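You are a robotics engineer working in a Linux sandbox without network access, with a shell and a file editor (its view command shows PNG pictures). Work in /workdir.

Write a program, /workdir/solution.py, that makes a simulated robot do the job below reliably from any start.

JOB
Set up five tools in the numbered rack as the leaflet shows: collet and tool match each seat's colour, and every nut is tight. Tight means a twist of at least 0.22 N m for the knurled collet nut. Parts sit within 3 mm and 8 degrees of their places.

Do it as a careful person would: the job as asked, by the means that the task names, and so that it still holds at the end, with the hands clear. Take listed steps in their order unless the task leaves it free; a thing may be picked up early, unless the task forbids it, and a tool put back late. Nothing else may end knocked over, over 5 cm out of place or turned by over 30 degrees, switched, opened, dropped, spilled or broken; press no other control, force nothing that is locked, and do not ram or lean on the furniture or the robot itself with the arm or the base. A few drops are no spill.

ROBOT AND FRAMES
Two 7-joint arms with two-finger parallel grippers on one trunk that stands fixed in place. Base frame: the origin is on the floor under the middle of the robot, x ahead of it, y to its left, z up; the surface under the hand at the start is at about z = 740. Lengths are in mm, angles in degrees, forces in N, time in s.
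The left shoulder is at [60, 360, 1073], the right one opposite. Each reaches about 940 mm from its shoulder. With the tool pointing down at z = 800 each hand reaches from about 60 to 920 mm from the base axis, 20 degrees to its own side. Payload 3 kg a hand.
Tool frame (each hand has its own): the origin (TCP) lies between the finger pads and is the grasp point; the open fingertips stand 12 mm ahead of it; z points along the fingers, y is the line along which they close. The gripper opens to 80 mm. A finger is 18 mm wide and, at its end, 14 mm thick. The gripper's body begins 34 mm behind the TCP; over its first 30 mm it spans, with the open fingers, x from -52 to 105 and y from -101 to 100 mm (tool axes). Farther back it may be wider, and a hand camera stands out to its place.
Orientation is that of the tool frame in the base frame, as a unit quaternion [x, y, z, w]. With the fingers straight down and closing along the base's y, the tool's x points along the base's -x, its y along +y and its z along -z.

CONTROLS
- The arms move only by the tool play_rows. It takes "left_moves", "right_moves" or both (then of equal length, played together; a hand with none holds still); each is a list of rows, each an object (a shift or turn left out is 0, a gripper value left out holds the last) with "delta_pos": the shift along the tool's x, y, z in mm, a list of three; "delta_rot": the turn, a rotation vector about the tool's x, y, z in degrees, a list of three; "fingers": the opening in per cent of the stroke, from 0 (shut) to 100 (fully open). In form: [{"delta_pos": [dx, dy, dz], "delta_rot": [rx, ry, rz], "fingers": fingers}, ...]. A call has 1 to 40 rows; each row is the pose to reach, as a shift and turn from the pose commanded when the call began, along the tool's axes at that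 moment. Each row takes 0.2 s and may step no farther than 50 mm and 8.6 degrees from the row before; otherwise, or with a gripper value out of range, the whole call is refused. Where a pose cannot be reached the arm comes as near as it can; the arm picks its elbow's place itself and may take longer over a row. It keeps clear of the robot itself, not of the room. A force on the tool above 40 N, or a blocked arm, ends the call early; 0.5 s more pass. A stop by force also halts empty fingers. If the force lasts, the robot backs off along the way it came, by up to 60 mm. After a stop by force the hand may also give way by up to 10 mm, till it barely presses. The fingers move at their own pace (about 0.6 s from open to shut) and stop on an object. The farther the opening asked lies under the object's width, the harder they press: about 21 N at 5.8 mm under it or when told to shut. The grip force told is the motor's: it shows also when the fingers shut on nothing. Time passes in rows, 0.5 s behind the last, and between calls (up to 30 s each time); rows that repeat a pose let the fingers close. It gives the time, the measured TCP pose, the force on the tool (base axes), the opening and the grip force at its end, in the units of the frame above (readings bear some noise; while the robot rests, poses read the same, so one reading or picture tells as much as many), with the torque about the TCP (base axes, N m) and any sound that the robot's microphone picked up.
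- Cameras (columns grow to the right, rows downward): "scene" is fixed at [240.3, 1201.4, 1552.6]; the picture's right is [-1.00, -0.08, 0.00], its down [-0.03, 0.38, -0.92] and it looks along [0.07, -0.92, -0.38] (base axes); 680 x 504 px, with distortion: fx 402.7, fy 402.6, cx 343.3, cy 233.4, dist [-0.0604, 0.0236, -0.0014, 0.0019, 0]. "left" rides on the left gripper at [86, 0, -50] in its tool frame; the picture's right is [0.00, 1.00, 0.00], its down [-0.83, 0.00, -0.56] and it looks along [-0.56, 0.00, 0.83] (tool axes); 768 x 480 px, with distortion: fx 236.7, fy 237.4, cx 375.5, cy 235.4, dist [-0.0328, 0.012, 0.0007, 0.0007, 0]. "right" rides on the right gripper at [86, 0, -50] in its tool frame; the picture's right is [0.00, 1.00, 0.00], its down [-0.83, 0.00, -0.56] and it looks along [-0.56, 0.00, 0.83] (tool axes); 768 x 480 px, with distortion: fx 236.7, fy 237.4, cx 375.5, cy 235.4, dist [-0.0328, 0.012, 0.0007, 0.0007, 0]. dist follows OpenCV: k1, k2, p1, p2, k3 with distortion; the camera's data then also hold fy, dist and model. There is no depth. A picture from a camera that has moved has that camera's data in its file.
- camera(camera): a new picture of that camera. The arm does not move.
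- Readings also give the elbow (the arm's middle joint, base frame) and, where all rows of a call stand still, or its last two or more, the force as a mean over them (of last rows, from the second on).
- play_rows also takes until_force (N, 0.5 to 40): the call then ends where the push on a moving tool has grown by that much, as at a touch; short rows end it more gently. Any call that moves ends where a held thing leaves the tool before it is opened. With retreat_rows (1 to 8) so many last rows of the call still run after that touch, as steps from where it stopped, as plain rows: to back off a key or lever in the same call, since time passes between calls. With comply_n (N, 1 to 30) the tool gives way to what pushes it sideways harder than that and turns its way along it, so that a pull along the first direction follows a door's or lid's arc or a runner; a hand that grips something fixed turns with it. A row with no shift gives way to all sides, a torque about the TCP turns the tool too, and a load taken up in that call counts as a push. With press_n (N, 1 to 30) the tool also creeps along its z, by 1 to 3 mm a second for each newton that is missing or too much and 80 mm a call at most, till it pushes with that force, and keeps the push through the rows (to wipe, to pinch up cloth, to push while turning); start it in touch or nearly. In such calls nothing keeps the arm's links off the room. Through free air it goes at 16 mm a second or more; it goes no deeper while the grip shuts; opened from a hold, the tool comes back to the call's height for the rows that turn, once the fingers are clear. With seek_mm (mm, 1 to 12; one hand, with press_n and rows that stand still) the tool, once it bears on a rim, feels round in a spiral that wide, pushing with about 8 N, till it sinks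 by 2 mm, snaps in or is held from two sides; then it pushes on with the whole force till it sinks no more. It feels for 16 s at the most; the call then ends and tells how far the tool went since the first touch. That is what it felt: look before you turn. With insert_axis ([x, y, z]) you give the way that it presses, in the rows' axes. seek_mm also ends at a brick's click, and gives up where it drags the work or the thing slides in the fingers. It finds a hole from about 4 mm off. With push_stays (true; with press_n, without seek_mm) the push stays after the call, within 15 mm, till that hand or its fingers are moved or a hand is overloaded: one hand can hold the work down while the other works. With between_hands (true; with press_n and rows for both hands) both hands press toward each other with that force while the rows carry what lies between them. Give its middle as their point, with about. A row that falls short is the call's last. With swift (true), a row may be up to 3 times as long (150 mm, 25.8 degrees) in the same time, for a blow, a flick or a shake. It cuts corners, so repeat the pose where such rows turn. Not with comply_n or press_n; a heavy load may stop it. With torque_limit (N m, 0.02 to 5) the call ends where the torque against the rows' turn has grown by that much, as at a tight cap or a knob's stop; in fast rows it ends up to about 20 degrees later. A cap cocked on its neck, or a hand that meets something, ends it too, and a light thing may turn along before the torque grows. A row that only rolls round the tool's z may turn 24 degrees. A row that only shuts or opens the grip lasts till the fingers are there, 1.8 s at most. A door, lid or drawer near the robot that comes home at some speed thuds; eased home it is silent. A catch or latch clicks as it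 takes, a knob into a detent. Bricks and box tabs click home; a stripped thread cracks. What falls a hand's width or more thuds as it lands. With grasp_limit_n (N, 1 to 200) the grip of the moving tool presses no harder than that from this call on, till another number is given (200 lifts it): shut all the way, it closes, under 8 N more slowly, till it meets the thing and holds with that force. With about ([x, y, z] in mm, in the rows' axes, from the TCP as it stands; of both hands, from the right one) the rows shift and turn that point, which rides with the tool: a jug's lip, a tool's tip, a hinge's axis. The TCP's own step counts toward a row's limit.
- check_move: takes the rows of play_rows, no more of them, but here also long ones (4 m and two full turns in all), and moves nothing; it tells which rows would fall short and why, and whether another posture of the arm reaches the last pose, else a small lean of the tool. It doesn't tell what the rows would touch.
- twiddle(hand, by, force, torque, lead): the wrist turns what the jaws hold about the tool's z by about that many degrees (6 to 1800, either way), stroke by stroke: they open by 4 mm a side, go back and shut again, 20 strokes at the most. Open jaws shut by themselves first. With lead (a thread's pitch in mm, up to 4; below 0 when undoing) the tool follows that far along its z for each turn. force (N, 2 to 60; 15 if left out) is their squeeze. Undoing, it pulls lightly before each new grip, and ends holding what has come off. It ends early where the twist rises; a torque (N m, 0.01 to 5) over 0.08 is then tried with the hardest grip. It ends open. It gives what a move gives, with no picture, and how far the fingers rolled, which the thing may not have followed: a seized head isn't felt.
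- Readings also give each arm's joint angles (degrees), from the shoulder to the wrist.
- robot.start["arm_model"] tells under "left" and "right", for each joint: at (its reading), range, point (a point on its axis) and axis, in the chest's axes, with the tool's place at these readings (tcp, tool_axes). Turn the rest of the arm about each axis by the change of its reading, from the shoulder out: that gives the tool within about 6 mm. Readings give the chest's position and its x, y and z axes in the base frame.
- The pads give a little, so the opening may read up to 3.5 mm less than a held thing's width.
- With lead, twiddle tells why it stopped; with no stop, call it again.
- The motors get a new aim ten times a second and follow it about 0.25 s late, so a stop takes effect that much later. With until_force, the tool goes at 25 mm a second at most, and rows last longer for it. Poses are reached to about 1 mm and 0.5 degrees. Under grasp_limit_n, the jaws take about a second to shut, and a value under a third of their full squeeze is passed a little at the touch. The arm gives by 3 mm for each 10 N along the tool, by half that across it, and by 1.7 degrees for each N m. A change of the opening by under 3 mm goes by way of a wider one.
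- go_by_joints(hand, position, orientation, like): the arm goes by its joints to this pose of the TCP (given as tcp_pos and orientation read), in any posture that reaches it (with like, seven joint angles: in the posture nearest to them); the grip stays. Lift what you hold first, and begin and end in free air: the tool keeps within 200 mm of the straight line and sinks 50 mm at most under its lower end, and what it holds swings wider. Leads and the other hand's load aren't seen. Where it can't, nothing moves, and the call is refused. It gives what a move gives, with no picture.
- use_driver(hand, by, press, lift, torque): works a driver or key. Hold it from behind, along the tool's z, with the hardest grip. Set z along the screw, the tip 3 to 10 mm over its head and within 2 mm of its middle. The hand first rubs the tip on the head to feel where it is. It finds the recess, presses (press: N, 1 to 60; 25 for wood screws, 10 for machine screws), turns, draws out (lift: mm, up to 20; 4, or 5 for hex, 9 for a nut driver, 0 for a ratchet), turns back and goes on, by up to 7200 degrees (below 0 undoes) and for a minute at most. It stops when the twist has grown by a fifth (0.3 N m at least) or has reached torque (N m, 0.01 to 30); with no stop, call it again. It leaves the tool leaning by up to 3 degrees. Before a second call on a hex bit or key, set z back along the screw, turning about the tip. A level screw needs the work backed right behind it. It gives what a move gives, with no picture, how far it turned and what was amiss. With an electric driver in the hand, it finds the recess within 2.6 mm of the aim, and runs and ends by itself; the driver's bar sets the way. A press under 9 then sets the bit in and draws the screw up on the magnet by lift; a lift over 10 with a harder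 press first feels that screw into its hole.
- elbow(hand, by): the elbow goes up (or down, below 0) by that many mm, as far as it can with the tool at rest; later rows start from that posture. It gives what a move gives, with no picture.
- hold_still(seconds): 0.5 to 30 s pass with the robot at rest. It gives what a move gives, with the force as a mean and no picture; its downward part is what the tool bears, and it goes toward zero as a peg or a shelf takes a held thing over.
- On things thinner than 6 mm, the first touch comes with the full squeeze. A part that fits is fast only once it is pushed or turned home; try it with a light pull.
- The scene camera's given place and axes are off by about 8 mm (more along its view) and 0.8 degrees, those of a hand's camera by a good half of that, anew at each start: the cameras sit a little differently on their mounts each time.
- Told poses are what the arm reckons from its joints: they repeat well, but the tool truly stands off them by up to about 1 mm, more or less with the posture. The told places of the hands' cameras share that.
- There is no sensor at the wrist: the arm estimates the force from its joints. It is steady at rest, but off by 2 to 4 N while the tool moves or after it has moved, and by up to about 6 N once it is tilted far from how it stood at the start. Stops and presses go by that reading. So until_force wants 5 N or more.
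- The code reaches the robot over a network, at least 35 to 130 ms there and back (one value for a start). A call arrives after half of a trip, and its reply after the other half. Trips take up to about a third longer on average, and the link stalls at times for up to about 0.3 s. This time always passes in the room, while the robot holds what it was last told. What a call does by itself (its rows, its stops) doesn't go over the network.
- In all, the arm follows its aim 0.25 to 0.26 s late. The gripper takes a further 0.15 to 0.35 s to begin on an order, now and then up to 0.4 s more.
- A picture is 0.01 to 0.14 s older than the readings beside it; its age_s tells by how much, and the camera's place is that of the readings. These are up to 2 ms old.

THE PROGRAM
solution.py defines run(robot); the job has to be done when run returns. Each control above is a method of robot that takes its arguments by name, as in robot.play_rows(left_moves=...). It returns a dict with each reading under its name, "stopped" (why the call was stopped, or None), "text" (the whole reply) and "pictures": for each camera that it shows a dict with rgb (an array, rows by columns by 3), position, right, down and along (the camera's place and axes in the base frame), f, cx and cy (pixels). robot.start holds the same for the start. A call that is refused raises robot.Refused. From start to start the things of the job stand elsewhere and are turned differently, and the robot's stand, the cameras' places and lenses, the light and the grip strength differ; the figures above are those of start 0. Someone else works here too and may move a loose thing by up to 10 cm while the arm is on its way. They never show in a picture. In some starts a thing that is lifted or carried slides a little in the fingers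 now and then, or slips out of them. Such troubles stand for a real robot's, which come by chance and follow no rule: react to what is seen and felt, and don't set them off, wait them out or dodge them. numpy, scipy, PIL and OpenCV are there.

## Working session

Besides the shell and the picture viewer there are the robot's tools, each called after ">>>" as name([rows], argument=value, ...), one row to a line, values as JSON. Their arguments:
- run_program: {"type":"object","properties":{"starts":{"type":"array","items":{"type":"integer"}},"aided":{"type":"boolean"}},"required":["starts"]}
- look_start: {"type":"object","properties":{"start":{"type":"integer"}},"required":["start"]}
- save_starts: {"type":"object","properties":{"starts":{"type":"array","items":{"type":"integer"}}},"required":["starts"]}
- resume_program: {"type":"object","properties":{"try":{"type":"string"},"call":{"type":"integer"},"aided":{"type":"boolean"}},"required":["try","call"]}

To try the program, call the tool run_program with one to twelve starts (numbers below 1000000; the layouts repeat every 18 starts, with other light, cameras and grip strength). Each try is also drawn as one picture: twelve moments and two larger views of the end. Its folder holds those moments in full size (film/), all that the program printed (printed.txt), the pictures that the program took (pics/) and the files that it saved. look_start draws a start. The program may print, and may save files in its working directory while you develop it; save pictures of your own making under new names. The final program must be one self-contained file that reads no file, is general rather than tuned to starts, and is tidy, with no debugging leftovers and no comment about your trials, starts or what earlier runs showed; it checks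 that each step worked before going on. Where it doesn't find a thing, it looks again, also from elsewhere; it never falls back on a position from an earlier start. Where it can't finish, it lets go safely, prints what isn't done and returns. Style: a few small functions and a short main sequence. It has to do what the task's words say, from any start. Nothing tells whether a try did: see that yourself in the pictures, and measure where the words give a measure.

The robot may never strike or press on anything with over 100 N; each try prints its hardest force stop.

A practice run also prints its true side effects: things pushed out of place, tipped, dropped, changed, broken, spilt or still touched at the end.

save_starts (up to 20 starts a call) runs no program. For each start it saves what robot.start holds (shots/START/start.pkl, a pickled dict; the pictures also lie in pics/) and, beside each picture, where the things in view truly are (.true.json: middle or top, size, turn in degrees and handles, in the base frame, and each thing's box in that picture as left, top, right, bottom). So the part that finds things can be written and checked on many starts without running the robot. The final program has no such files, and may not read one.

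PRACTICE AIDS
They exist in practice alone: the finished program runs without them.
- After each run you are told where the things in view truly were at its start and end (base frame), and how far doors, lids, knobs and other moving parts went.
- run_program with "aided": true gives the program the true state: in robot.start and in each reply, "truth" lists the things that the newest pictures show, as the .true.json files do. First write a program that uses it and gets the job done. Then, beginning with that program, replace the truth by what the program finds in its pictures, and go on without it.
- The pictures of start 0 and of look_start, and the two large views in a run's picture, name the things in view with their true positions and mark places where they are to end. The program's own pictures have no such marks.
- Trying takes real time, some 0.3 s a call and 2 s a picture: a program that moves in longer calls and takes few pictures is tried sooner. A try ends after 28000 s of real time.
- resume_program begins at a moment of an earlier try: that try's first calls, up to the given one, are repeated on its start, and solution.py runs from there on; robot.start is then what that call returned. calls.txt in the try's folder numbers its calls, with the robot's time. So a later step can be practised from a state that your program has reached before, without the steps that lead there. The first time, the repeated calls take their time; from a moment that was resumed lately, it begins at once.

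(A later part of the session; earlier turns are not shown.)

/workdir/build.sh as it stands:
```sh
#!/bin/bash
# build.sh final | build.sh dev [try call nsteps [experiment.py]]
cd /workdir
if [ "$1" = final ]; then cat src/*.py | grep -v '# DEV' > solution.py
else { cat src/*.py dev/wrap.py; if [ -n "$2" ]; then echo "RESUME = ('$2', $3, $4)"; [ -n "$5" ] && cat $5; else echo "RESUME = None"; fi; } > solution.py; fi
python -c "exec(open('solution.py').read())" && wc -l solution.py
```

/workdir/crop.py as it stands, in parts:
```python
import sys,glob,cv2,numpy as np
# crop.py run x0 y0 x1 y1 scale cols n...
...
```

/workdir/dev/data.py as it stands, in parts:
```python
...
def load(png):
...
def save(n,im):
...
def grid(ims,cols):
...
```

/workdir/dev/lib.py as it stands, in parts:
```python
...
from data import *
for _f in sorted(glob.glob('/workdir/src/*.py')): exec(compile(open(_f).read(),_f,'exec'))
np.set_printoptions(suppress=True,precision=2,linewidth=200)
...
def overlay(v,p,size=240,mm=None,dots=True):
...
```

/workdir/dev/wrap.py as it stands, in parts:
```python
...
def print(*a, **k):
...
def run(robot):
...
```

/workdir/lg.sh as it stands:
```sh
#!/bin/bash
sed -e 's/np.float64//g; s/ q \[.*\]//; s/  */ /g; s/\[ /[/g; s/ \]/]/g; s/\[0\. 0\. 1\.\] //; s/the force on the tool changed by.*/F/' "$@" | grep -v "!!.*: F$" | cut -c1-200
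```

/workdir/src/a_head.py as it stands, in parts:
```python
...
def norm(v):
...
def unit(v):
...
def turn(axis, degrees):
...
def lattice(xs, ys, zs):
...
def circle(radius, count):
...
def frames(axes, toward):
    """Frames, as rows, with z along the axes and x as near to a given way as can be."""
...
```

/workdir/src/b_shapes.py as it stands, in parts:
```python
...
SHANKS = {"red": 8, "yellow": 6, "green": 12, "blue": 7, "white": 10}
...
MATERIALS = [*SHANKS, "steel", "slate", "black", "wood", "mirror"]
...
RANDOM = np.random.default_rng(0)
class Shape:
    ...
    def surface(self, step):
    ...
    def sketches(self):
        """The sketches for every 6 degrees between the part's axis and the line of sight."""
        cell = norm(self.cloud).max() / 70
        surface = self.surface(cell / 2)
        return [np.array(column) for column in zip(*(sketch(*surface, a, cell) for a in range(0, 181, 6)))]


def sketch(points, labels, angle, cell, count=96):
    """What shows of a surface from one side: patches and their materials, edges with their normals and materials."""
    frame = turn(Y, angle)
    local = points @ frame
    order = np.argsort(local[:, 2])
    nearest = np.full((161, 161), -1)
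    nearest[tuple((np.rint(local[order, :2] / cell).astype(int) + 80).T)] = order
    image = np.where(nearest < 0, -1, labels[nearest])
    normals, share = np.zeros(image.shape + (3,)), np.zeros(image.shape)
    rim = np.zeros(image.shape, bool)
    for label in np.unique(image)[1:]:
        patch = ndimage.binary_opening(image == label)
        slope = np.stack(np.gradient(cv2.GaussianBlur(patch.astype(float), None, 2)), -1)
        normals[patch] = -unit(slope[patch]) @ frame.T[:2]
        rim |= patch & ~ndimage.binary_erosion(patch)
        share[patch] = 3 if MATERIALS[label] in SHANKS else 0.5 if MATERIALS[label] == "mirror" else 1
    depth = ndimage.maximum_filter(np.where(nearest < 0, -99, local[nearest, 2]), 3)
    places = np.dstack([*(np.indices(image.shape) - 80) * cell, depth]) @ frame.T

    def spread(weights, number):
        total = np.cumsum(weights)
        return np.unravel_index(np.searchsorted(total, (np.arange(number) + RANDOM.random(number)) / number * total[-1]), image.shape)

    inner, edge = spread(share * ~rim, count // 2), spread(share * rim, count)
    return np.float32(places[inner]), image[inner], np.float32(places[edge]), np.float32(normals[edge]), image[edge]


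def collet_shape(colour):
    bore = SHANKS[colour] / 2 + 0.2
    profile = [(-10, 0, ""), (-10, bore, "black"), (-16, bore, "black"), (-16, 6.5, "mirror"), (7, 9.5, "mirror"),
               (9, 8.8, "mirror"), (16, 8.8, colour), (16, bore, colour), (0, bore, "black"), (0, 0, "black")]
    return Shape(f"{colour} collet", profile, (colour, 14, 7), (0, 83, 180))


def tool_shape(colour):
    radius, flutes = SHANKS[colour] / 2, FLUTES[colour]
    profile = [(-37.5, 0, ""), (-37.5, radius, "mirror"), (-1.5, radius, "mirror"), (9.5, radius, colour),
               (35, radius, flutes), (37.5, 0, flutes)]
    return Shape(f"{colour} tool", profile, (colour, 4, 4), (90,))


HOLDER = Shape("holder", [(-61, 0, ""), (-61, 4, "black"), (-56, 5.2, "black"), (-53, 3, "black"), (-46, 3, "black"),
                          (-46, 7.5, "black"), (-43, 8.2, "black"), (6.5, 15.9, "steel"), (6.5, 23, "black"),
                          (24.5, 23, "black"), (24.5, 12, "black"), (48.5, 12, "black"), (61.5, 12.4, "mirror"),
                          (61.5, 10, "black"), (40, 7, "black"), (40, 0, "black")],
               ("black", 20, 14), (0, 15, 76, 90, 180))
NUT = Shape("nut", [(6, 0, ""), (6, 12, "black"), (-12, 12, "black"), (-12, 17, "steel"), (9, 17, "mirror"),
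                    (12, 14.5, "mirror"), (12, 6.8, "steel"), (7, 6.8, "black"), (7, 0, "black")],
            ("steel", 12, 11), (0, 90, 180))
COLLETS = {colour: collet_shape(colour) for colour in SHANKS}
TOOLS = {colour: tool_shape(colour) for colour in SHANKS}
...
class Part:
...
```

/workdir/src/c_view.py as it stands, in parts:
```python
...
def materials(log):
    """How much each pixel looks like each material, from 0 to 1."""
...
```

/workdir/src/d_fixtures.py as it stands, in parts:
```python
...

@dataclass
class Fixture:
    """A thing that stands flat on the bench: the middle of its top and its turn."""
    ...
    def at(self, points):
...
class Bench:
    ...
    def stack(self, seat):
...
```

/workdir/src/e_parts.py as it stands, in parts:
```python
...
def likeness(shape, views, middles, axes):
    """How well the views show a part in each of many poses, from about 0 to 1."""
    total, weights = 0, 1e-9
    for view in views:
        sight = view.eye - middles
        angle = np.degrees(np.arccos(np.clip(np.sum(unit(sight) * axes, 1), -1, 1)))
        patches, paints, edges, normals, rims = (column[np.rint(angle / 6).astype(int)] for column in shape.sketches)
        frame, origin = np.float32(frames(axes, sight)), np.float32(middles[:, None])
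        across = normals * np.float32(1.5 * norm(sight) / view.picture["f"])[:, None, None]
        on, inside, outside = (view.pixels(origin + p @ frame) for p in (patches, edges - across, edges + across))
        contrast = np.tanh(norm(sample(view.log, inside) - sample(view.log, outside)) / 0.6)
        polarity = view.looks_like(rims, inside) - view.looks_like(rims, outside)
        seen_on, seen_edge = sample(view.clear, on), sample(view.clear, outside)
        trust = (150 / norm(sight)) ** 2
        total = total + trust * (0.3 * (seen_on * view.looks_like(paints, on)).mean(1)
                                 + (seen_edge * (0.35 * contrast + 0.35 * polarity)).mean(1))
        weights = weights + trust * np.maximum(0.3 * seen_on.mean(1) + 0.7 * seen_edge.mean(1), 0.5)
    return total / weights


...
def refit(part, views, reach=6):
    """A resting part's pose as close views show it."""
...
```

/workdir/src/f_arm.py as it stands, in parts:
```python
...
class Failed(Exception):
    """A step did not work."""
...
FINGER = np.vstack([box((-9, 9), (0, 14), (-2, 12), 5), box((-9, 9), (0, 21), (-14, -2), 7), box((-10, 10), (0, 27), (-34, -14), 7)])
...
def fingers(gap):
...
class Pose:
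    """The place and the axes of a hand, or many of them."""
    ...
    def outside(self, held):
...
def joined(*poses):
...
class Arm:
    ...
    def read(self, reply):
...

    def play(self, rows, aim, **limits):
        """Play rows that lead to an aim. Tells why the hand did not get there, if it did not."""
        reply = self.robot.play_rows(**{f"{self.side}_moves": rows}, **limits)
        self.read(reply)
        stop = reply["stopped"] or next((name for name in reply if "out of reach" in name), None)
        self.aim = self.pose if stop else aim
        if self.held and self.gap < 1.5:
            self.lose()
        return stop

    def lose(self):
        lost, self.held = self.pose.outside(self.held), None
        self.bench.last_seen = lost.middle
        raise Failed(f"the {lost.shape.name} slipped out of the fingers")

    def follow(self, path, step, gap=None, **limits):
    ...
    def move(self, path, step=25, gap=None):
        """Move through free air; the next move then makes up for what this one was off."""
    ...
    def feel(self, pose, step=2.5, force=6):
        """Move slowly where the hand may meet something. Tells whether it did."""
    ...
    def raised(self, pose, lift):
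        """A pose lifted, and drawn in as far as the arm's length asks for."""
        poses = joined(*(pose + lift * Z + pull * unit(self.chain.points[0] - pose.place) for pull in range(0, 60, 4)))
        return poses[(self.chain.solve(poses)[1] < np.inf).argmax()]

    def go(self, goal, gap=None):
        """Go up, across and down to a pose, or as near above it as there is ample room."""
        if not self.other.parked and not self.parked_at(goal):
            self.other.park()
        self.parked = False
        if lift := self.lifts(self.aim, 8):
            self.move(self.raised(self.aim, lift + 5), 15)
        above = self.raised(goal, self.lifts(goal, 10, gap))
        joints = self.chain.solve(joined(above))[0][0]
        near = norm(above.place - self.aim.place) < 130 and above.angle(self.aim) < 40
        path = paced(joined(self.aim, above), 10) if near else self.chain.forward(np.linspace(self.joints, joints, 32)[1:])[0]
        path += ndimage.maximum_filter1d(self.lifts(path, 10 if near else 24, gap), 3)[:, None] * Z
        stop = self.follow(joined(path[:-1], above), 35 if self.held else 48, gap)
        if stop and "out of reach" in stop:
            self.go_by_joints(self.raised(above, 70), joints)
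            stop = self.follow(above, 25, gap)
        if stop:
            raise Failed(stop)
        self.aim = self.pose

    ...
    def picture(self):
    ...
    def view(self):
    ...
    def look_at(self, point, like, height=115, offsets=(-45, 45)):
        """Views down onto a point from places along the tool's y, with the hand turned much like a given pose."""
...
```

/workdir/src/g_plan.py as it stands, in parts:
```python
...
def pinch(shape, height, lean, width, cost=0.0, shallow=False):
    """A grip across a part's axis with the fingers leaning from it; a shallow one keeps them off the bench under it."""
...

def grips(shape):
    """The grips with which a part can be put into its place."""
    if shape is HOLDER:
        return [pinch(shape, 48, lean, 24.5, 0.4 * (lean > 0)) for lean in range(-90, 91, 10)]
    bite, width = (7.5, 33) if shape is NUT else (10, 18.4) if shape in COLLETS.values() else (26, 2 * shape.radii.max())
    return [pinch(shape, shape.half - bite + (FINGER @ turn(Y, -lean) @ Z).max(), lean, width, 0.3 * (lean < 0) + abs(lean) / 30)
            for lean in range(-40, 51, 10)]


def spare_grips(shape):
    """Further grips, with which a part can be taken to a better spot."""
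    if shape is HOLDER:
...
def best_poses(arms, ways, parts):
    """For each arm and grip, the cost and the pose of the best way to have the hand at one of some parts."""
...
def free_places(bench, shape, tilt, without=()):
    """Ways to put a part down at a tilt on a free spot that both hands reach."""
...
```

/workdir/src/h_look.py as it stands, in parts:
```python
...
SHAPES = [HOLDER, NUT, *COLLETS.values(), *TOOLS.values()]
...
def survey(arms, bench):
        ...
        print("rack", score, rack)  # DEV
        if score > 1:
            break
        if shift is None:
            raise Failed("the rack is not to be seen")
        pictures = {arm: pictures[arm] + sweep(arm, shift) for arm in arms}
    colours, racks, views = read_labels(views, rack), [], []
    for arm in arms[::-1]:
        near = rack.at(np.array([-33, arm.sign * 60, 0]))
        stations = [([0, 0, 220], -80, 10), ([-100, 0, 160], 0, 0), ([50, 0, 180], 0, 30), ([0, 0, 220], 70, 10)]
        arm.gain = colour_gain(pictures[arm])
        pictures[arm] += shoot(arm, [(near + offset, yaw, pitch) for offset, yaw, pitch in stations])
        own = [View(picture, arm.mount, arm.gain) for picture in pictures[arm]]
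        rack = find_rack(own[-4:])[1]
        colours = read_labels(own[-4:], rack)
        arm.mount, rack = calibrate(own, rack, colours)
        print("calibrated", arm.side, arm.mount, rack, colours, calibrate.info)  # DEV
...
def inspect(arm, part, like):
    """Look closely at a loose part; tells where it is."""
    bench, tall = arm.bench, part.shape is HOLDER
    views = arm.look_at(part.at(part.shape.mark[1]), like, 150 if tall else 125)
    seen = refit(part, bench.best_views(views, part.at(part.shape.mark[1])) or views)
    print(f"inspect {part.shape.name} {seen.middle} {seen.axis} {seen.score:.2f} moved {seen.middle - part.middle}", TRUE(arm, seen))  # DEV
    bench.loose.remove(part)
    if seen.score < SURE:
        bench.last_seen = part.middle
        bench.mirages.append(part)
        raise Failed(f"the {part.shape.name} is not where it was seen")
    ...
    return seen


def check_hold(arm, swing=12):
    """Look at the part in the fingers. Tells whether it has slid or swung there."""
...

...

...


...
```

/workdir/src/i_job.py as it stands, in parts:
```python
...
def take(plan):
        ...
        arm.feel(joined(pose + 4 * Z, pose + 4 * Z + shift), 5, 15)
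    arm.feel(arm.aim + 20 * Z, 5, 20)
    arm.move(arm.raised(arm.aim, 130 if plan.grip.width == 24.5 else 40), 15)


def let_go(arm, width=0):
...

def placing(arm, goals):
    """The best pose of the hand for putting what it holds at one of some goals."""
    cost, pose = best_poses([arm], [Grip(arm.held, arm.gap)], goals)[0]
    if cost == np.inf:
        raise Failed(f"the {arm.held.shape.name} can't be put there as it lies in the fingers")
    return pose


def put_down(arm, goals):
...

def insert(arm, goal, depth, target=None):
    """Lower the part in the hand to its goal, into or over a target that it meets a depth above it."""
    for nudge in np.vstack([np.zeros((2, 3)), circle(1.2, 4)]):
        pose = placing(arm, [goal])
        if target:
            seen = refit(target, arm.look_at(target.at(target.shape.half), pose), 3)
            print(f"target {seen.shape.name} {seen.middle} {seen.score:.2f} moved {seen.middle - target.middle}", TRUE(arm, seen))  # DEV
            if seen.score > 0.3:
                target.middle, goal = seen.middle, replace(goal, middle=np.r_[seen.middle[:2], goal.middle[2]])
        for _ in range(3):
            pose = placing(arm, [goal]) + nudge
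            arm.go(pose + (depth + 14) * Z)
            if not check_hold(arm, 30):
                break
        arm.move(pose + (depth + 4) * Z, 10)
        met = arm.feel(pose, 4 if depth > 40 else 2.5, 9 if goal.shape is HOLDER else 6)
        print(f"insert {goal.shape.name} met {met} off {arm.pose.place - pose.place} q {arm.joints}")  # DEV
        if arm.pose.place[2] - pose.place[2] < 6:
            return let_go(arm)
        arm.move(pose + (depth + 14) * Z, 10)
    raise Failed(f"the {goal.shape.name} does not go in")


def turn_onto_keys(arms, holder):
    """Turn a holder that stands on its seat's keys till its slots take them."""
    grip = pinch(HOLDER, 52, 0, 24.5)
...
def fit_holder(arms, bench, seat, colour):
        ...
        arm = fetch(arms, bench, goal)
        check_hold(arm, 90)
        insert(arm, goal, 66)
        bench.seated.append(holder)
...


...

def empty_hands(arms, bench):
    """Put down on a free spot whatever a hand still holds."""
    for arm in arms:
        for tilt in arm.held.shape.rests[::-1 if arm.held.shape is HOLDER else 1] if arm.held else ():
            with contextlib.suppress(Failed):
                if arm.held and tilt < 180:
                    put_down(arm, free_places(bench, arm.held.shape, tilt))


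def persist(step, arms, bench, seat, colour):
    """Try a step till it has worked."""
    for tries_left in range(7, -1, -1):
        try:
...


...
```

View /workdir/v/a.png

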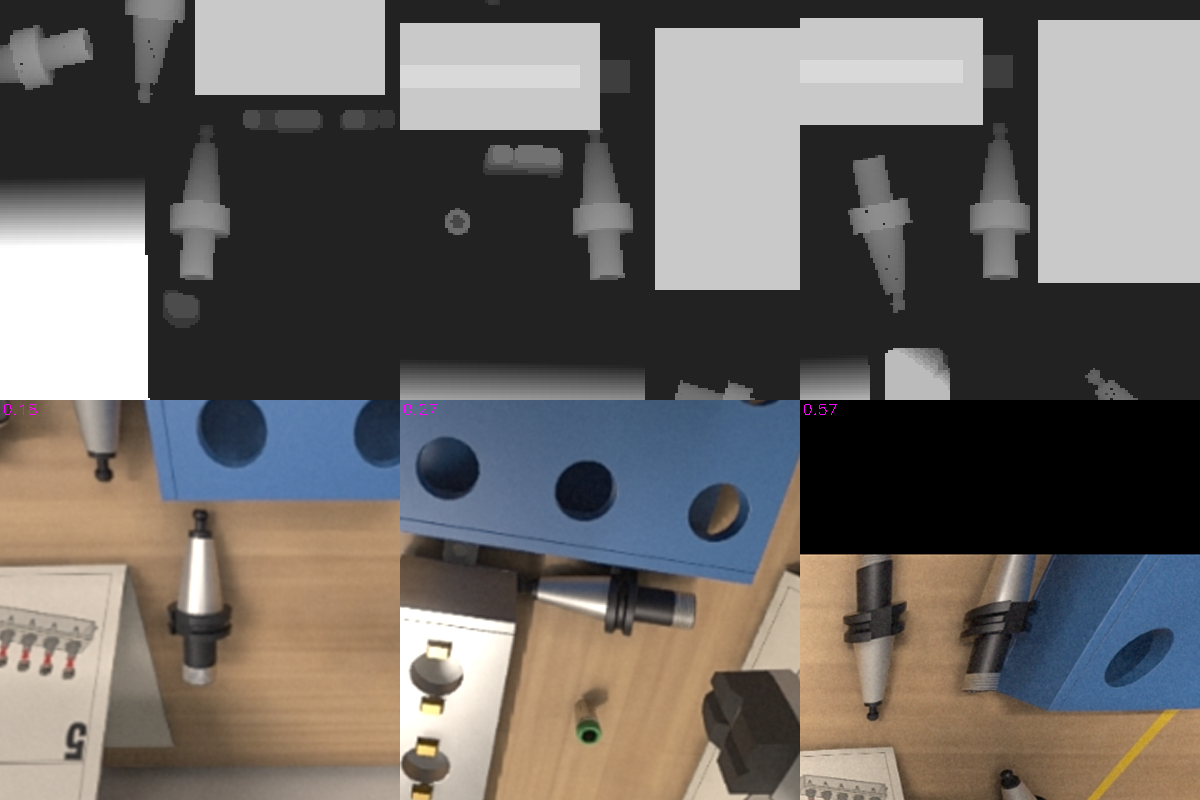

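```bash
cd /workdir && ls runs/019_start29/pics/*.png | wc -l; ls runs/019_start29/pics | grep png | sed 's/.png//; s/_left/l/; s/_right/r/' | tr '\n' ' '; du -sh runs/019_start29; df -h /workdir | tail -1
```

```text
225
000l 000r 000_scene 004l 006l 008l 011l 013l 015l 018l 022r 024r 026r 029r 031r 033r 036r 039r 041r 044r 046r 050l 053l 055l 058l 061l 063l 071l 074l 081l 091l 095r 097r 105r 107r 114r 124r 126r 128r 136r 138r 145r 154r 157l 160l 167l 171l 176l 181l 187l 192l 197l 209l 211l 213l 215l 217l 219l 221l 223l 231l 233l 240l 248l 251l 253l 269l 271l 279l 281l 283l 289l 298l 301r 303r 312r 314r 316r 321r 323r 325r 334r 336r 338r 340r 345r 347r 349r 354r 356r 358r 364r 366r 368r 373r 375r 377r 386r 388r 390r 392r 397r 399r 401r 403r 410r 412r 421r 423r 425r 427r 432r 434r 436r 445r 447r 449r 451r 456r 458r 460r 465r 467r 469r 478r 480r 482r 484r 489r 491r 493r 502r 504r 506r 508r 513r 515r 517r 525r 527r 529r 531r 537r 539r 541r 546r 548r 550r 555r 557r 559r 564r 566r 568r 574r 576r 578r 584l 586l 588l 590l 592l 594l 596l 599r 601r 604r 606r 608r 610r 612r 614r 616r 631r 633r 647r 649r 664r 666r 680r 682r 697r 699r 713r 715r 730r 732r 746r 748r 762r 764r 778r 780r 794r 796r 811r 813r 826r 828r 842r 844r 858r 860r 874r 876r 887l 889l 891l 893l 895l 897l 899l 902r 904r 906r 908r 910r 912r 914r 916r 918r 933r 935r 949r 951r 173M	runs/019_start29
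/dev/vda        252G  2.4G   79G   3% /
```

```bash
cd /workdir && cat >> dev/data.py <<'EOF'
def picfile(run,n):
    cams=[int(l.split()[0]) for l in open(f'/workdir/runs/{run}/calls.txt') if l.strip().endswith('camera')]
    fs=sorted((f for f in glob.glob(f'/workdir/runs/{run}/pics/*.png') if '/000_' not in f),key=lambda f:int(f.split('/')[-1].split('_')[0]))
    return fs[cams.index(int(n))-len(cams)]
EOF
sed -i "s|^import sys,glob,cv2,numpy as np|import sys; sys.path.insert(0,'/workdir/dev'); from data import *|; s|f=\[f for f in glob.*\]\[0\]; im|f=picfile(run,n); im|" crop.py; rm v/a.png; python crop.py 019_start29 295 200 455 410 2 3 141 144 113 350 462 485
```

```text
(no output)
```

View /workdir/v/a.png

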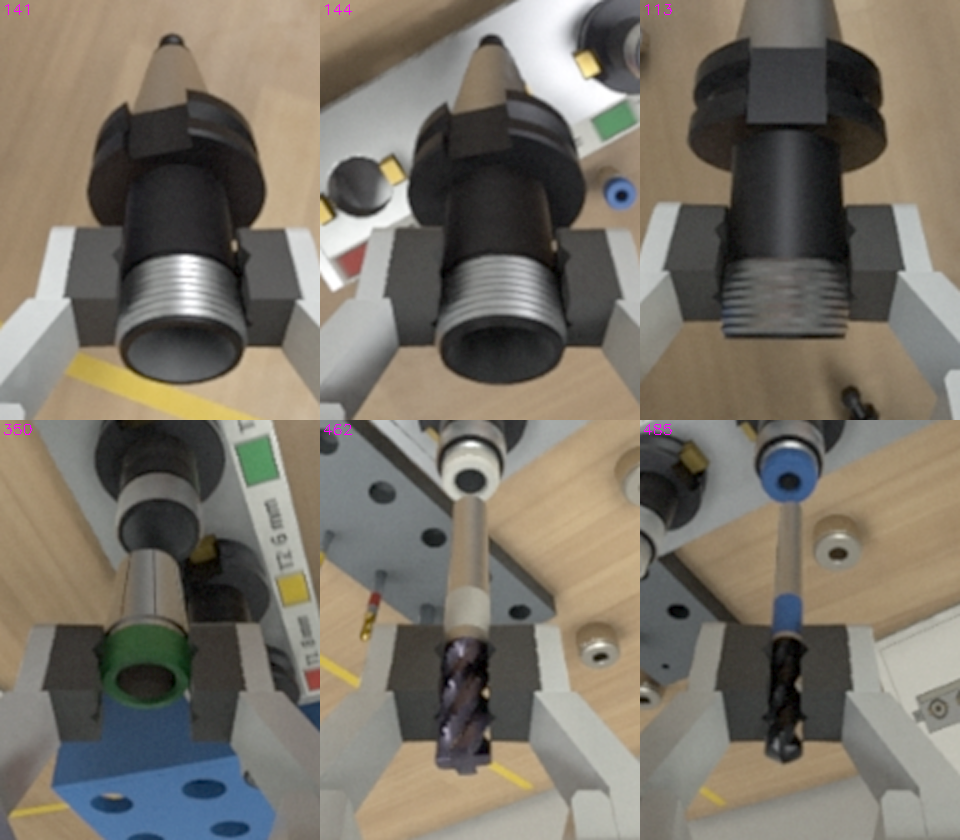

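```bash
cd /workdir && python - <<'EOF'
p='src/e_parts.py'; s=open(p).read()
s=s.replace('''        across = normals * np.float32(1.5 * norm(sight) / view.picture["f"])[:, None, None]
''','''        across = normals * np.float32(1.5 * norm(sight) / view.picture["f"]).clip(shape.radii.max() / 12)[:, None, None]
''')
open(p,'w').write(s)
EOF
cat >> dev/lib.py <<'EOF'
import re
class Up(pickle.Unpickler):
    def persistent_load(s,i): return None if i=='R' else globals()[i[1:]] if i[0]=='C' else next(x for x in SHAPES if x.name==i[1:])
def state(run,n=None):
    fs=sorted(glob.glob(f'/workdir/runs/{run}/state*.pkl'),key=lambda f:int(f.split('state')[-1][:-4])); return Up(open(fs[0] if n is None else f'/workdir/runs/{run}/state{n}.pkl','rb')).load()
def armat(run,n,gap):
    f=picfile(run,n); pic=load(f); arm=state(run)[1]['right' in f]; s0=load(f'/workdir/runs/{run}/pics/000_{arm.side}.png')
    C=np.array([pic[a] for a in('right','down','along')]).T; C0=np.array([s0[a] for a in('right','down','along')]).T; T=arm.chain.tool
    R=C@C0.T@T.axes; arm.pose=Pose(pic['position']-R@((s0['position']-T.place)@T.axes),R); arm.gap=gap; arm.picture=lambda:pic; return arm
def holds(run,kind):
    f=f'/workdir/runs/{run}/'; txt=open(f+'log.txt' if glob.glob(f+'log.txt') else f+'printed.txt').read()
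    for m in re.finditer(r'hold (\w+ ?\w*?) \d.*gap ([\d.]+) .*tilt (\d+)',txt):
        if kind in m[1]: yield re.findall(r'(?<!! )\[(\d+)\] ',txt[:m.start()])[-1],next(s for s in SHAPES if s.name==m[1]),float(m[2]),int(m[3])
def LEAN(h): return np.degrees(np.arctan2(h.axis[0], -h.axis[2]))
def TRUE(*a): return ''
EOF
cat > dev/t_hold.py <<'EOF'
from lib import *
ims=[]
for run in('019_start29','019_start21'):
  for n,sh,gap,tilt in holds(run,'holder'):
    if run[-2:]=='29' and 146<int(n)<172: continue
    arm=armat(run,n,gap); v=arm.view(); P=arm.pose; leans=np.arange(-90,91,3); t=time.time()
    sh_=lattice([-3,-1.5,0,1.5,3],[0],[-3,-1.5,0,1.5,3]).reshape(-1,3); ax=np.array([pinch(HOLDER,48,l,24).held.axis for l in leans])
    M=(-48*ax[:,None]+sh_).reshape(-1,3); A=np.repeat(ax,len(sh_),0)
    S=likeness(HOLDER,[v],P.place+M@P.axes.T,A@P.axes.T).reshape(len(leans),-1); b=S.max(1); i=b.argmax(); j=S[i].argmax()
    p=P.outside(Part(HOLDER,-48*ax[i]+sh_[j],ax[i]))
    print(n,'lean',leans[i],sh_[j],f'{b[i]:.2f} next {b[abs(leans-leans[i])>10].max():.2f} tilt {np.degrees(np.arccos(p.axis[2])):.0f} true {tilt}'); ims.append(overlay(v,p,180,70))
save('a',grid(ims,8))
EOF
cd dev; python t_hold.py
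```

```text
58 lean 0 [-1.5  0.   0. ] 0.76 next 0.63 tilt 14 true 13
60 lean 0 [-1.5  0.   0. ] 0.83 next 0.62 tilt 1 true 1
86 lean -39 [-3.  0.  3.] 0.68 next 0.53 tilt 77 true 76
88 lean -39 [-3.  0.  3.] 0.67 next 0.48 tilt 1 true 3
113 lean -24 [-1.5  0.   3. ] 0.61 next 0.54 tilt 62 true 64
115 lean -21 [-1.5  0.   3. ] 0.59 next 0.52 tilt 0 true 3
141 lean 18 [ 0.  0. -3.] 0.61 next 0.61 tilt 30 true 46
144 lean 27 [3. 0. 3.] 0.64 next 0.62 tilt 1 true 24
200 lean 60 [-3.   0.   1.5] 0.85 next 0.54 tilt 56 true 53
202 lean 54 [-1.5  0.  -3. ] 0.56 next 0.52 tilt 3 true 0
244 lean -27 [0. 0. 3.] 0.61 next 0.54 tilt 65 true 66
246 lean -27 [-3.  0.  3.] 0.60 next 0.47 tilt 1 true 1
248 lean -27 [-3.  0.  3.] 0.59 next 0.48 tilt 1 true 1
59 lean -48 [0. 0. 3.] 0.70 next 0.58 tilt 67 true 67
61 lean -48 [0. 0. 3.] 0.69 next 0.49 tilt nan true 1
63 lean -48 [0. 0. 3.] 0.70 next 0.49 tilt 1 true 2
103 lean -18 [-3.  0.  3.] 0.73 next 0.57 tilt 76 true 75
105 lean -18 [-3.  0.  3.] 0.70 next 0.59 tilt 2 true 1
147 lean -30 [-1.5  0.   3. ] 0.69 next 0.54 tilt 88 true 88
149 lean -27 [-3.   0.   1.5] 0.63 next 0.56 tilt 3 true 4
151 lean -27 [-3.   0.   1.5] 0.62 next 0.54 tilt 1 true 1
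177 lean 60 [ 0.  0. -3.] 0.60 next 0.51 tilt 68 true 27
179 lean 30 [-3.  0. -3.] 0.42 next 0.39 tilt 27 true 12
181 lean 30 [-3.  0. -3.] 0.48 next 0.46 tilt 10 true 6
184 lean 36 [-1.5  0.   0. ] 0.48 next 0.43 tilt 4 true 6
225 lean -36 [-1.5  0.   3. ] 0.66 next 0.52 tilt 86 true 85
227 lean -33 [-1.5  0.   3. ] 0.59 next 0.50 tilt 5 true 5
229 lean -36 [-3.  0.  3.] 0.60 next 0.51 tilt 1 true 4/workdir/dev/t_hold.py:11: RuntimeWarning: invalid value encountered in arccos
  print(n,'lean',leans[i],sh_[j],f'{b[i]:.2f} next {b[abs(leans-leans[i])>10].max():.2f} tilt {np.degrees(np.arccos(p.axis[2])):.0f} true {tilt}'); ims.append(overlay(v,p,180,70))
```

```bash
cd /workdir && ./lg.sh /tmp/l21 | awk '/call 415/{f=1} f' | head -12 | cut -c1-150; grep calibrated /tmp/l21 | sed 's/np.float64//g; s/  */ /g' | cut -c1-300; cat > dev/t_ov.py <<'EOF'
from lib import *
run='019_start21'; txt=open(f'/workdir/runs/{run}/printed.txt').read(); ims=[]
def show(pat,sh,k):
    m=list(re.finditer(pat+r' \[([^\]]*)\]',txt))[k]; ns=re.findall(r'(?<!! )\[(\d+)\] ',txt[:m.start()])[-2:]
    p=Part(sh,np.array(m[1].split(),float),Z)
    for n in ns: v=armat(run,n,18).view(); ims.extend([overlay(v,replace(p,middle=p.middle),220,dots=d) for d in((True,))])
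show('target holder',HOLDER,9); show('inspect yellow collet',COLLETS['yellow'],0); show('inspect white tool',TOOLS['white'],0); show('target blue collet',COLLETS['blue'],0)
for r,n,l in(('019_start29',141,2),('019_start29',113,-23)):
    arm=armat(r,n,24.5); ims.append(overlay(arm.view(),arm.pose.outside(pinch(HOLDER,48,l,24).held),440,80))
save('a',np.vstack([grid(ims[:8],4),grid(ims[8:],2)]))
EOF
cd dev; rm ../v/a.png; python t_ov.py
```

```text
== fit_collet yellow call 415 t 693 real 1017
inspect yellow collet [663.53 -56.94 756.] 0.80 moved [-0.21 0.24 0.] | err [-0.5 -0.9 0.] tilt 0
take yellow collet right width 18.4 gap 18.0 lean 0 cost 2.2 off [-0.33 -0.14 0.4]
target holder [579.51 23.16 807.] 0.51 moved [-0.16 0.05 0.] | err [-0.5 -0.8 0.] tilt 0
hold yellow collet 0.49 0.71 end [-3.66 0. 1.16] lean 0.0 6.2 gap 18.0 | err [-2.6 -0.7 -1.3] tilt 0
hold yellow collet 0.60 0.69 end [0.6 -0. 0.37] lean 6.2 6.0 gap 18.0 | err [-2.4 -0.1 -1.5] tilt 6
hold yellow collet 0.65 0.69 end [0.14 0. -0.45] lean 6.0 6.0 gap 18.0 | err [-2.3 -0.1 -1.7] tilt 6
insert yellow collet met True off [0.44 0.64 17.08]
target holder [579.56 22.91 807.] 0.51 moved [0.05 -0.25 0.] | err [-0.4 -1.1 0.] tilt 0
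hold yellow collet 0.59 0.67 end [-1.59 -0. 0.02] lean 6.0 7.1 gap 18.0 | err [-3.5 0.5 -2.4] tilt 7
hold yellow collet 0.65 0.66 end [0.87 -0. -0.21] lean 7.1 6.5 gap 18.0 | err [-2.9 -0.4 -2.6] tilt 7
insert yellow collet met True off [0.29 0.79 17.09]
calibrated right [-2.49 3.4 8.65 -0.51 0.26 -0.17] Fixture(top=array([579.64, -50.67, 812. ]), yaw=(0.0912775048893888)) ('red', 'yellow', 'green', 'blue', 'white') (16, (0.19557602490241077), array([0.42, 0.54, 0.36, 0.13, 0.11, 0.06, 0.17, 0.14, 0.08]))
calibrated left [ 0.48 2.21 5.02 -0.3 0.39 -0.07] Fixture(top=array([579.88, -51.1 , 812. ]), yaw=(0.039461486426511816)) ('red', 'yellow', 'green', 'blue', 'white') (19, (0.23824924264791944), array([0.34, 0.54, 0.22, 0.14, 0.08, 0.04, 0.17, 0.1 , 0.07]))
```

View /workdir/v/a.png

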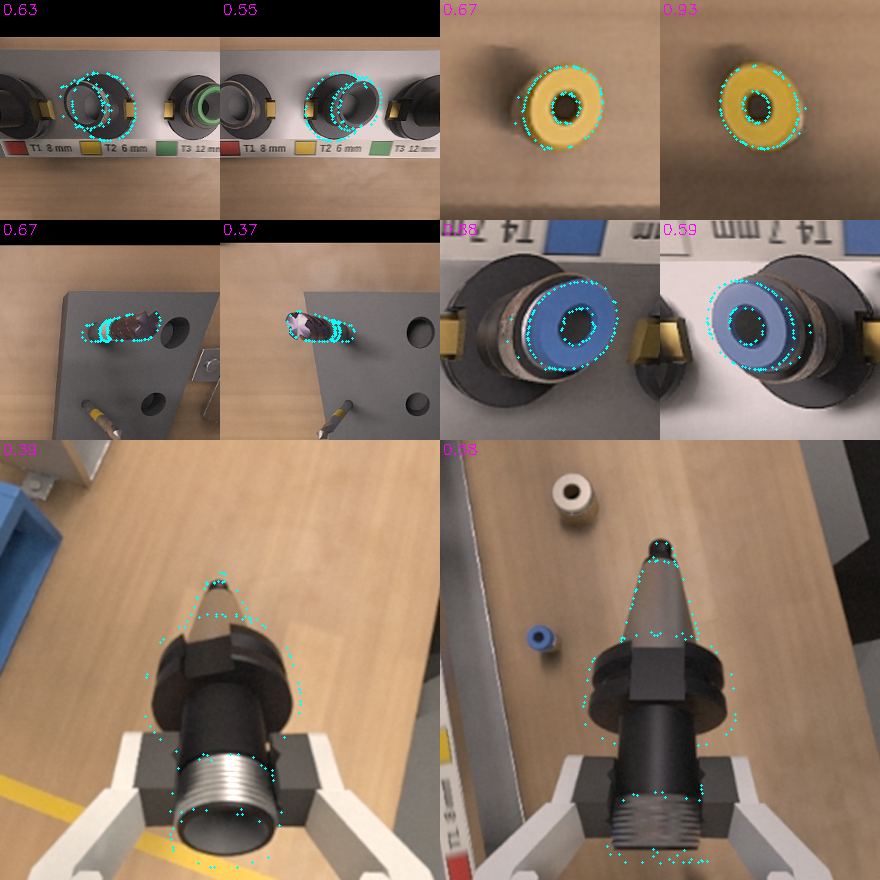

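```bash
cd /workdir && python - <<'EOF'
p='src/b_shapes.py'; s=open(p).read()
a=s.index('        cell = norm(self.cloud).max() / 70'); b=s.index('def collet_shape')
s=s[:a]+'''        cell = norm(self.cloud).max() / 70
        points, labels = self.surface(cell / 2)
        rings = [circle(radius, 300) + height * Z for height, radius in zip(self.heights, self.radii)]
        flanks = [points[points[:, 1] == 0] @ turn(Z, angle) for angle in (90, -90)]
        sides = (sketch(points, labels, np.vstack(rings + flanks), angle, cell) for angle in range(0, 181, 6))
        return [np.array(column) for column in zip(*sides)]


def sketch(points, labels, curves, angle, cell):
    """What shows of a surface from one side: patches and their materials, edges with their normals and materials."""
    def cells(places):
        return tuple((np.rint(places @ frame[:, :2] / cell).astype(int) + 80).T)

    def spread(weights, pairs):
        total = np.cumsum(weights * (np.arange(161) >= 80))
        rows, columns = np.divmod(np.searchsorted(total, (np.arange(pairs) + RANDOM.random(pairs)) / pairs * total[-1]), 161)
        return np.tile(rows, 2), np.tile(columns, 2)

    def mirrored(vectors):
        return np.float32(vectors * np.repeat([[1, 1, 1], [1, -1, 1]], len(vectors) // 2, 0))

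    frame = turn(Y, angle)
    order = np.argsort(points @ frame[:, 2])
    nearest = np.full((161, 161), -1)
    nearest[cells(points[order])] = order
    image, depth = np.where(nearest < 0, -1, labels[nearest]), np.where(nearest < 0, -99, points[nearest] @ frame[:, 2])
    normals, share, rim = np.zeros(image.shape + (3,)), np.zeros(image.shape), np.zeros(image.shape, bool)
    for label in np.unique(image)[1:]:
        patch = ndimage.binary_opening(image == label)
        slope = np.stack(np.gradient(cv2.GaussianBlur(patch.astype(float), None, 2)), -1)
        normals[patch] = -unit(slope[patch]) @ frame.T[:2]
        rim |= patch & ~ndimage.binary_erosion(patch)
        share[patch] = 3 if MATERIALS[label] in SHANKS else 0.5 if MATERIALS[label] == "mirror" else 1
    inner, edge = spread(share * ~rim, 24), spread(share * rim, 52)
    curves = curves[curves @ frame[:, 2] > ndimage.minimum_filter(depth, 3)[cells(curves)] - cell]
    edges = curves[cKDTree(curves @ frame[:, :2] / cell + 80).query(np.transpose(edge) + normals[edge] @ frame[:, :2] / 2)[1]]
    return mirrored(points[nearest[inner]]), image[inner], mirrored(edges), mirrored(normals[edge]), image[edge]


'''+s[b:]
open(p,'w').write(s)
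EOF
cd dev; python t_hold.py 2>/dev/null | awk '{printf "%s | ", $0} NR%2==0{print ""}' | sed 's/  */ /g'; cat > t_ov2.py <<'EOF'
from lib import *
ims=[]
for run in('019_start29','019_start21'):
  txt=open(f'/workdir/runs/{run}/printed.txt').read(); k=0
  for m in re.finditer(r'take (\w+ (?:collet|tool)) \w+ width \S+ gap (\S+) lean (\S+) cost \S+ off \[([^\]]*)\]',txt):
    h=txt.find('hold ',m.end())
    if h<0 or 'take' in txt[m.end():h]: continue
    n=re.findall(r'(?<!! )\[(\d+)\] ',txt[:h])[-1]; sh=next(s for s in SHAPES if s.name==m[1]); g=min(grips(sh),key=lambda g:abs(LEAN(g.held)-float(m[3])))
    held=replace(g.held,middle=g.held.middle-np.array(m[4].split(),float)*[1,0,1]); arm=armat(run,n,float(m[2])); k+=1
    if 'tool' in m[1] or k in(1,2): ims.append(overlay(arm.view(),arm.pose.outside(held),400,(24,45)['tool' in m[1]])[:,80:320])
save('a',grid(ims,4))
EOF
rm ../v/a.png; python t_ov2.py
```

```text
58 lean -3 [-3. 0. 0.] 0.68 next 0.64 tilt 17 true 13 | 60 lean 0 [ 0. 0. -1.5] 0.78 next 0.63 tilt 1 true 1 | 
86 lean -39 [-1.5 0. 1.5] 0.73 next 0.56 tilt 77 true 76 | 88 lean -39 [-3. 0. 3.] 0.68 next 0.56 tilt 1 true 3 | 
113 lean -27 [-3. 0. 1.5] 0.70 next 0.55 tilt 65 true 64 | 115 lean -24 [-1.5 0. 3. ] 0.67 next 0.54 tilt 3 true 3 | 
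141 lean 3 [-1.5 0. 3. ] 0.66 next 0.60 tilt 45 true 46 | 144 lean 3 [-1.5 0. 3. ] 0.65 next 0.64 tilt 23 true 24 | 
200 lean 57 [-3. 0. 1.5] 0.74 next 0.65 tilt 53 true 53 | 202 lean 57 [0. 0. 0.] 0.50 next 0.43 tilt 1 true 0 | 
244 lean -30 [-3. 0. 3.] 0.67 next 0.61 tilt 68 true 66 | 246 lean -30 [-3. 0. 3.] 0.65 next 0.53 tilt 2 true 1 | 
248 lean -30 [-3. 0. 3.] 0.63 next 0.53 tilt 2 true 1 | 59 lean -45 [1.5 0. 1.5] 0.72 next 0.57 tilt 64 true 67 | 
61 lean -48 [0. 0. 3.] 0.69 next 0.53 tilt nan true 1 | 63 lean -48 [0. 0. 3.] 0.69 next 0.51 tilt 1 true 2 | 
103 lean -21 [-3. 0. 1.5] 0.78 next 0.56 tilt 79 true 75 | 105 lean -21 [-3. 0. 1.5] 0.73 next 0.62 tilt 5 true 1 | 
147 lean -30 [0. 0. 3.] 0.70 next 0.52 tilt 88 true 88 | 149 lean -27 [-3. 0. 3.] 0.71 next 0.62 tilt 3 true 4 | 
151 lean -27 [-3. 0. 3.] 0.67 next 0.61 tilt 1 true 1 | 177 lean 54 [-1.5 0. -3. ] 0.60 next 0.55 tilt 62 true 27 | 
179 lean 30 [-3. 0. -3.] 0.44 next 0.34 tilt 27 true 12 | 181 lean 24 [-3. 0. -3.] 0.50 next 0.46 tilt 16 true 6 | 
184 lean 27 [-3. 0. 3.] 0.53 next 0.44 tilt 13 true 6 | 225 lean -39 [-1.5 0. 3. ] 0.70 next 0.53 tilt 89 true 85 | 
227 lean -36 [-3. 0. 3.] 0.65 next 0.53 tilt 2 true 5 | 229 lean -36 [-3. 0. 3.] 0.65 next 0.53 tilt 1 true 4 | Traceback (most recent call last):
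  File "/workdir/dev/t_ov2.py", line 11, in <module>
    save('a',grid(ims,4))
             ~~~~^^^^^^^
  File "/workdir/dev/data.py", line 16, in grid
    ims=list(ims)+[np.zeros_like(ims[0])]*(-len(ims)%cols)
                                 ~~~^^^
IndexError: list index out of range
```

View /workdir/v/a.png

```text
The path /workdir/v/a.png does not exist. Please provide a valid path.
```

```bash
cd /workdir/dev && sed -i "s/'take' in txt/'take ' in txt/" t_ov2.py && python t_ov2.py
```

```text
(no output)
```

View /workdir/v/a.png

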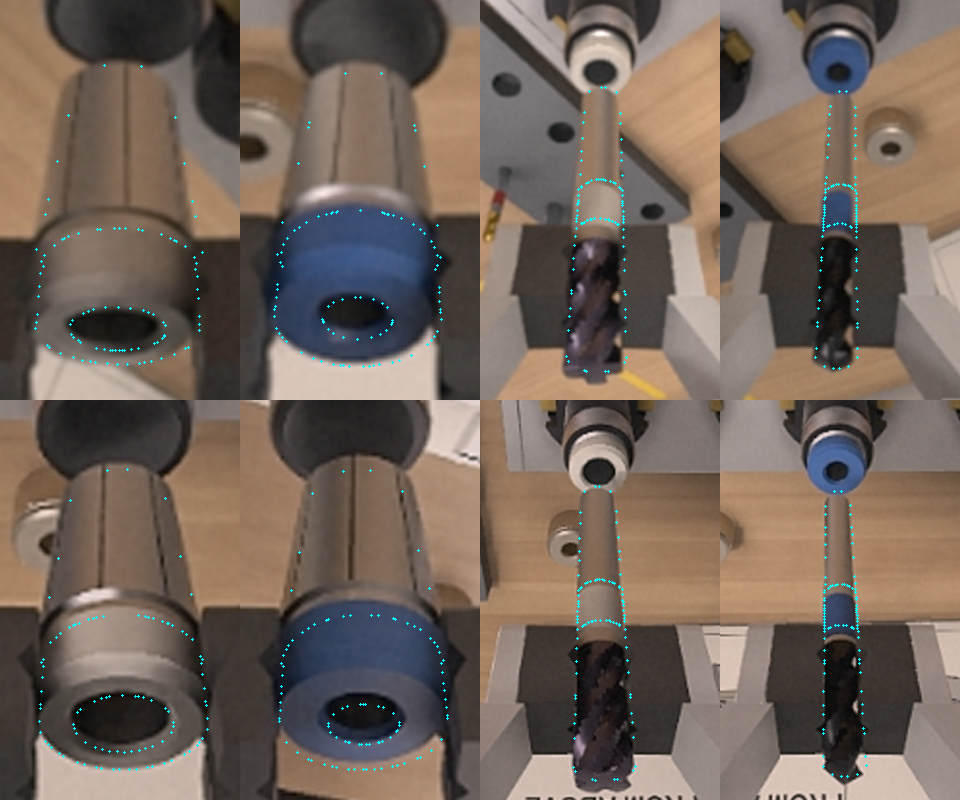

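```bash
cd /workdir && cat > ed.py <<'EOF'
import glob
def rep(a,b):
    hits=[p for p in sorted(glob.glob('/workdir/src/*.py')) if a in open(p).read()]
    n=sum(open(p).read().count(a) for p in hits)
    if n!=1: print('!!! REP',n,repr(a[:90])); return
    s=open(hits[0]).read(); open(hits[0],'w').write(s.replace(a,b))
def fn(name,new):
    """replace a top-level function or method by name"""
    import re
    hits=[(p,m) for p in sorted(glob.glob('/workdir/src/*.py')) for m in re.finditer(r'^( *)def '+name+r'\(.*\n(?:\1 .*\n|\n+(?=\1 ))*',open(p).read(),re.M)]
    if len(hits)!=1: print('!!! FN',name,len(hits)); return
    p,m=hits[0]; s=open(p).read(); rest=s[m.end():]
    open(p,'w').write(s[:m.start()]+(new.strip('\n')+'\n'+rest if new else rest.lstrip('\n')))
EOF
python - <<'EOF'
from ed import *
rep('(9, 8.8, "mirror"), (16, 8.8, colour)','(8, 8.8, "mirror"), (16, 8.8, colour)')
rep('''(-1.5, radius, "mirror"), (9.5, radius, colour),
               (35, radius, flutes), (37.5, 0, flutes)]''','''(-1, radius, "mirror"), (9, radius, colour),
               (12, radius, "mirror"), (36, radius, flutes), (37.5, 0, flutes)]''')
fn('play','''
    def play(self, rows, aim, **limits):
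        """Play rows that lead to an aim. Tells why the hand did not get there, if it did not."""
        reply = self.robot.play_rows(**{f"{self.side}_moves": rows}, **limits)
        self.read(reply)
        stop = reply["stopped"] or next((name for name in reply if "out of reach" in name), "")
        self.aim = self.pose if stop else aim
        if self.held and (self.gap < 1.5 or "left the tool" in stop):
            self.lose()
        return stop
''')
rep('''        self.bench.last_seen = lost.middle
''','''        self.bench.last_seen = lost.middle
        self.follow(self.aim + 10 * Z, 5)
''')
rep('''                return stop
        return None
''','''                return stop
        return ""
''')
rep("for pull in range(0, 60, 4)","for pull in range(0, 130, 4)")
rep('if stop and "out of reach" in stop:','if "out of reach" in stop:')
rep("[-33, arm.sign * 60, 0]","[-33, arm.sign * 80, 0]")
fn('grips','''
def grips(shape):
    """The grips with which a part can be put into its place."""
    if shape is HOLDER:
        return [pinch(shape, NOSE, lean, 24.5) for lean in range(-90, 1, 10)]
    tool = shape in TOOLS.values()
    bite, width = (7.5, 33) if shape is NUT else (26, 2 * shape.radii.max()) if tool else (10, 18.4)
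    return ([pinch(shape, shape.half - bite + (FINGER @ turn(Y, -lean) @ Z).max(), lean, width, abs(lean - 1) / 30)
             for lean in range(-40, 51, 10)]
            + [pinch(shape, 16, side * lean, width, 3, True) for side in (1, -1) for lean in (60, 70, 80, 90) if tool])
''')
rep('''@dataclass
class Grip:''','''NOSE = 45  # how far from its middle a lying holder is taken


@dataclass
class Grip:''')
fn('check_hold','''
def check_hold(arm):
    """Look at how a holder has swung in the fingers. Tells whether that differs from what was known."""
    held, pose, view = arm.held, arm.pose, arm.view()
    if held.shape is not HOLDER:
        print(f"hold {held.shape.name} 0 gap {arm.gap}", TRUE(arm, pose.outside(held)))  # DEV
        return False
    axes = (turn(Y, np.arange(-12, 97, 2)) @ -Z)[:, None]
    middles = lattice(*([-4, -2, 0, 2], [0], [-2, 0, 2, 4, 6])).reshape(-1, 3) - NOSE * axes
    middles, axes = middles.reshape(-1, 3), np.broadcast_to(axes, middles.shape).reshape(-1, 3)
    scores = likeness(HOLDER, [view], pose.at(middles), axes @ pose.axes.T)
    weights = (scores - scores.max() + 0.03).clip(0) * (axes @ axes[scores.argmax()] > 0.99)
    arm.held = Part(HOLDER, weights @ middles / weights.sum(), unit(weights @ axes))
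    print(f"hold holder {scores.max():.2f} lean {LEAN(held):.1f} {LEAN(arm.held):.1f} {arm.held.at(NOSE)} gap {arm.gap}", TRUE(arm, pose.outside(arm.held)))  # DEV
    return norm(arm.held.at(-HOLDER.half) - held.at(-HOLDER.half)) > 4
''')
rep('''    bench.loose.remove(part)
    arm.held = replace(''','''    arm.picture(); print("ref", TRUE(arm, part))  # DEV
    bench.loose.remove(part)
    arm.held = replace(''')
rep('''    arm.feel(arm.aim + 20 * Z, 5, 20)
    arm.move(arm.raised(arm.aim, 130 if plan.grip.width == 24.5 else 40), 15)
''','''    arm.feel(arm.aim + 18 * Z, 5, 20)
    if plan.grip.width == 24.5:
        rear_up(arm)
    else:
        arm.move(arm.raised(arm.aim, 40), 15)


def rear_up(arm):
    """Lift a holder by its nose, swinging it about its far end till the hand stands straight above it."""
    start, end = arm.aim, arm.aim.outside(arm.held).at(-HOLDER.half)
    pitch = np.degrees(np.arcsin(start.axes[2, 0]))
    swings = turn(start.axes[:, 1], np.linspace(0, -max(pitch, 0), 6))
    arc = Pose(end + swings @ (start.place - end), swings @ start.axes)
    arm.move(joined(arc, arm.raised(arc[-1], 70)), 15)
''')
fn('placing','''
def placing(arm, goals):
    """The best pose of the hand for putting what it holds at one of some goals."""
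    cost, pose = best_poses([arm], [Grip(arm.held, arm.gap)], [replace(goal, middle=goal.middle + 2 * Z) for goal in goals])[0]
    if cost == np.inf:
        raise Failed(f"the {arm.held.shape.name} can't be put there as it lies in the fingers")
    return pose + -2 * Z
''')
fn('insert','''
def insert(arm, goal, depth, target=None):
    """Lower the part in the hand to its goal, into or over a target that it meets a depth above it."""
    for reach in (1, 2, 4):
        pose = placing(arm, [goal])
        if target:
            seen = refit(target, arm.look_at(target.at(target.shape.half), pose), 3)
            print(f"target {seen.shape.name} {seen.middle} {seen.score:.2f} moved {seen.middle - target.middle}", TRUE(arm, seen))  # DEV
            if seen.score > 0.3:
                target.middle, goal = seen.middle, replace(goal, middle=np.r_[seen.middle[:2], goal.middle[2]])
        for _ in range(3):
            pose = placing(arm, [goal])
            arm.go(pose + (depth + 14) * Z)
            if not check_hold(arm):
                break
        nudges = lattice(range(-reach, reach + 1), [0] if reach == 1 else [-0.9, 0, 0.9], [0]).reshape(-1, 3)
        for nudge in sorted(nudges, key=norm) @ frames(Z, pose.axes[:, 0] + pose.axes[:, 2] / 50) * (5 if goal.shape is HOLDER else 1.3):
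            arm.move(pose + nudge + (depth + 8) * Z, 10)
            met = arm.feel(pose + nudge, 4 if depth > 40 else 2.5, 9 if goal.shape is HOLDER else 6)
            print(f"insert {goal.shape.name} met {met} nudge {nudge} off {arm.pose.place - pose.place} q {arm.joints}")  # DEV
            if arm.pose.place[2] - pose.place[2] < 8:
                return let_go(arm)
            arm.move(pose + nudge + (depth + 10) * Z, 10)
    raise Failed(f"the {goal.shape.name} does not go in")
''')
rep("        check_hold(arm, 90)\n","        check_hold(arm)\n")
fn('empty_hands','''
def empty_hands(arms, bench):
    """Put down on a free spot whatever a hand still holds."""
    for arm, tilt in itertools.product(arms, (0, 90, 60, 30)):
        if arm.held and (tilt or arm.held.shape.half < 20):
            with contextlib.suppress(Failed):
                put_down(arm, free_places(bench, arm.held.shape, tilt))
''')
rep("for tries_left in range(7, -1, -1):","for tries_left in range(2, -1, -1):")
EOF
./build.sh dev
```

```text
1358 solution.py
```

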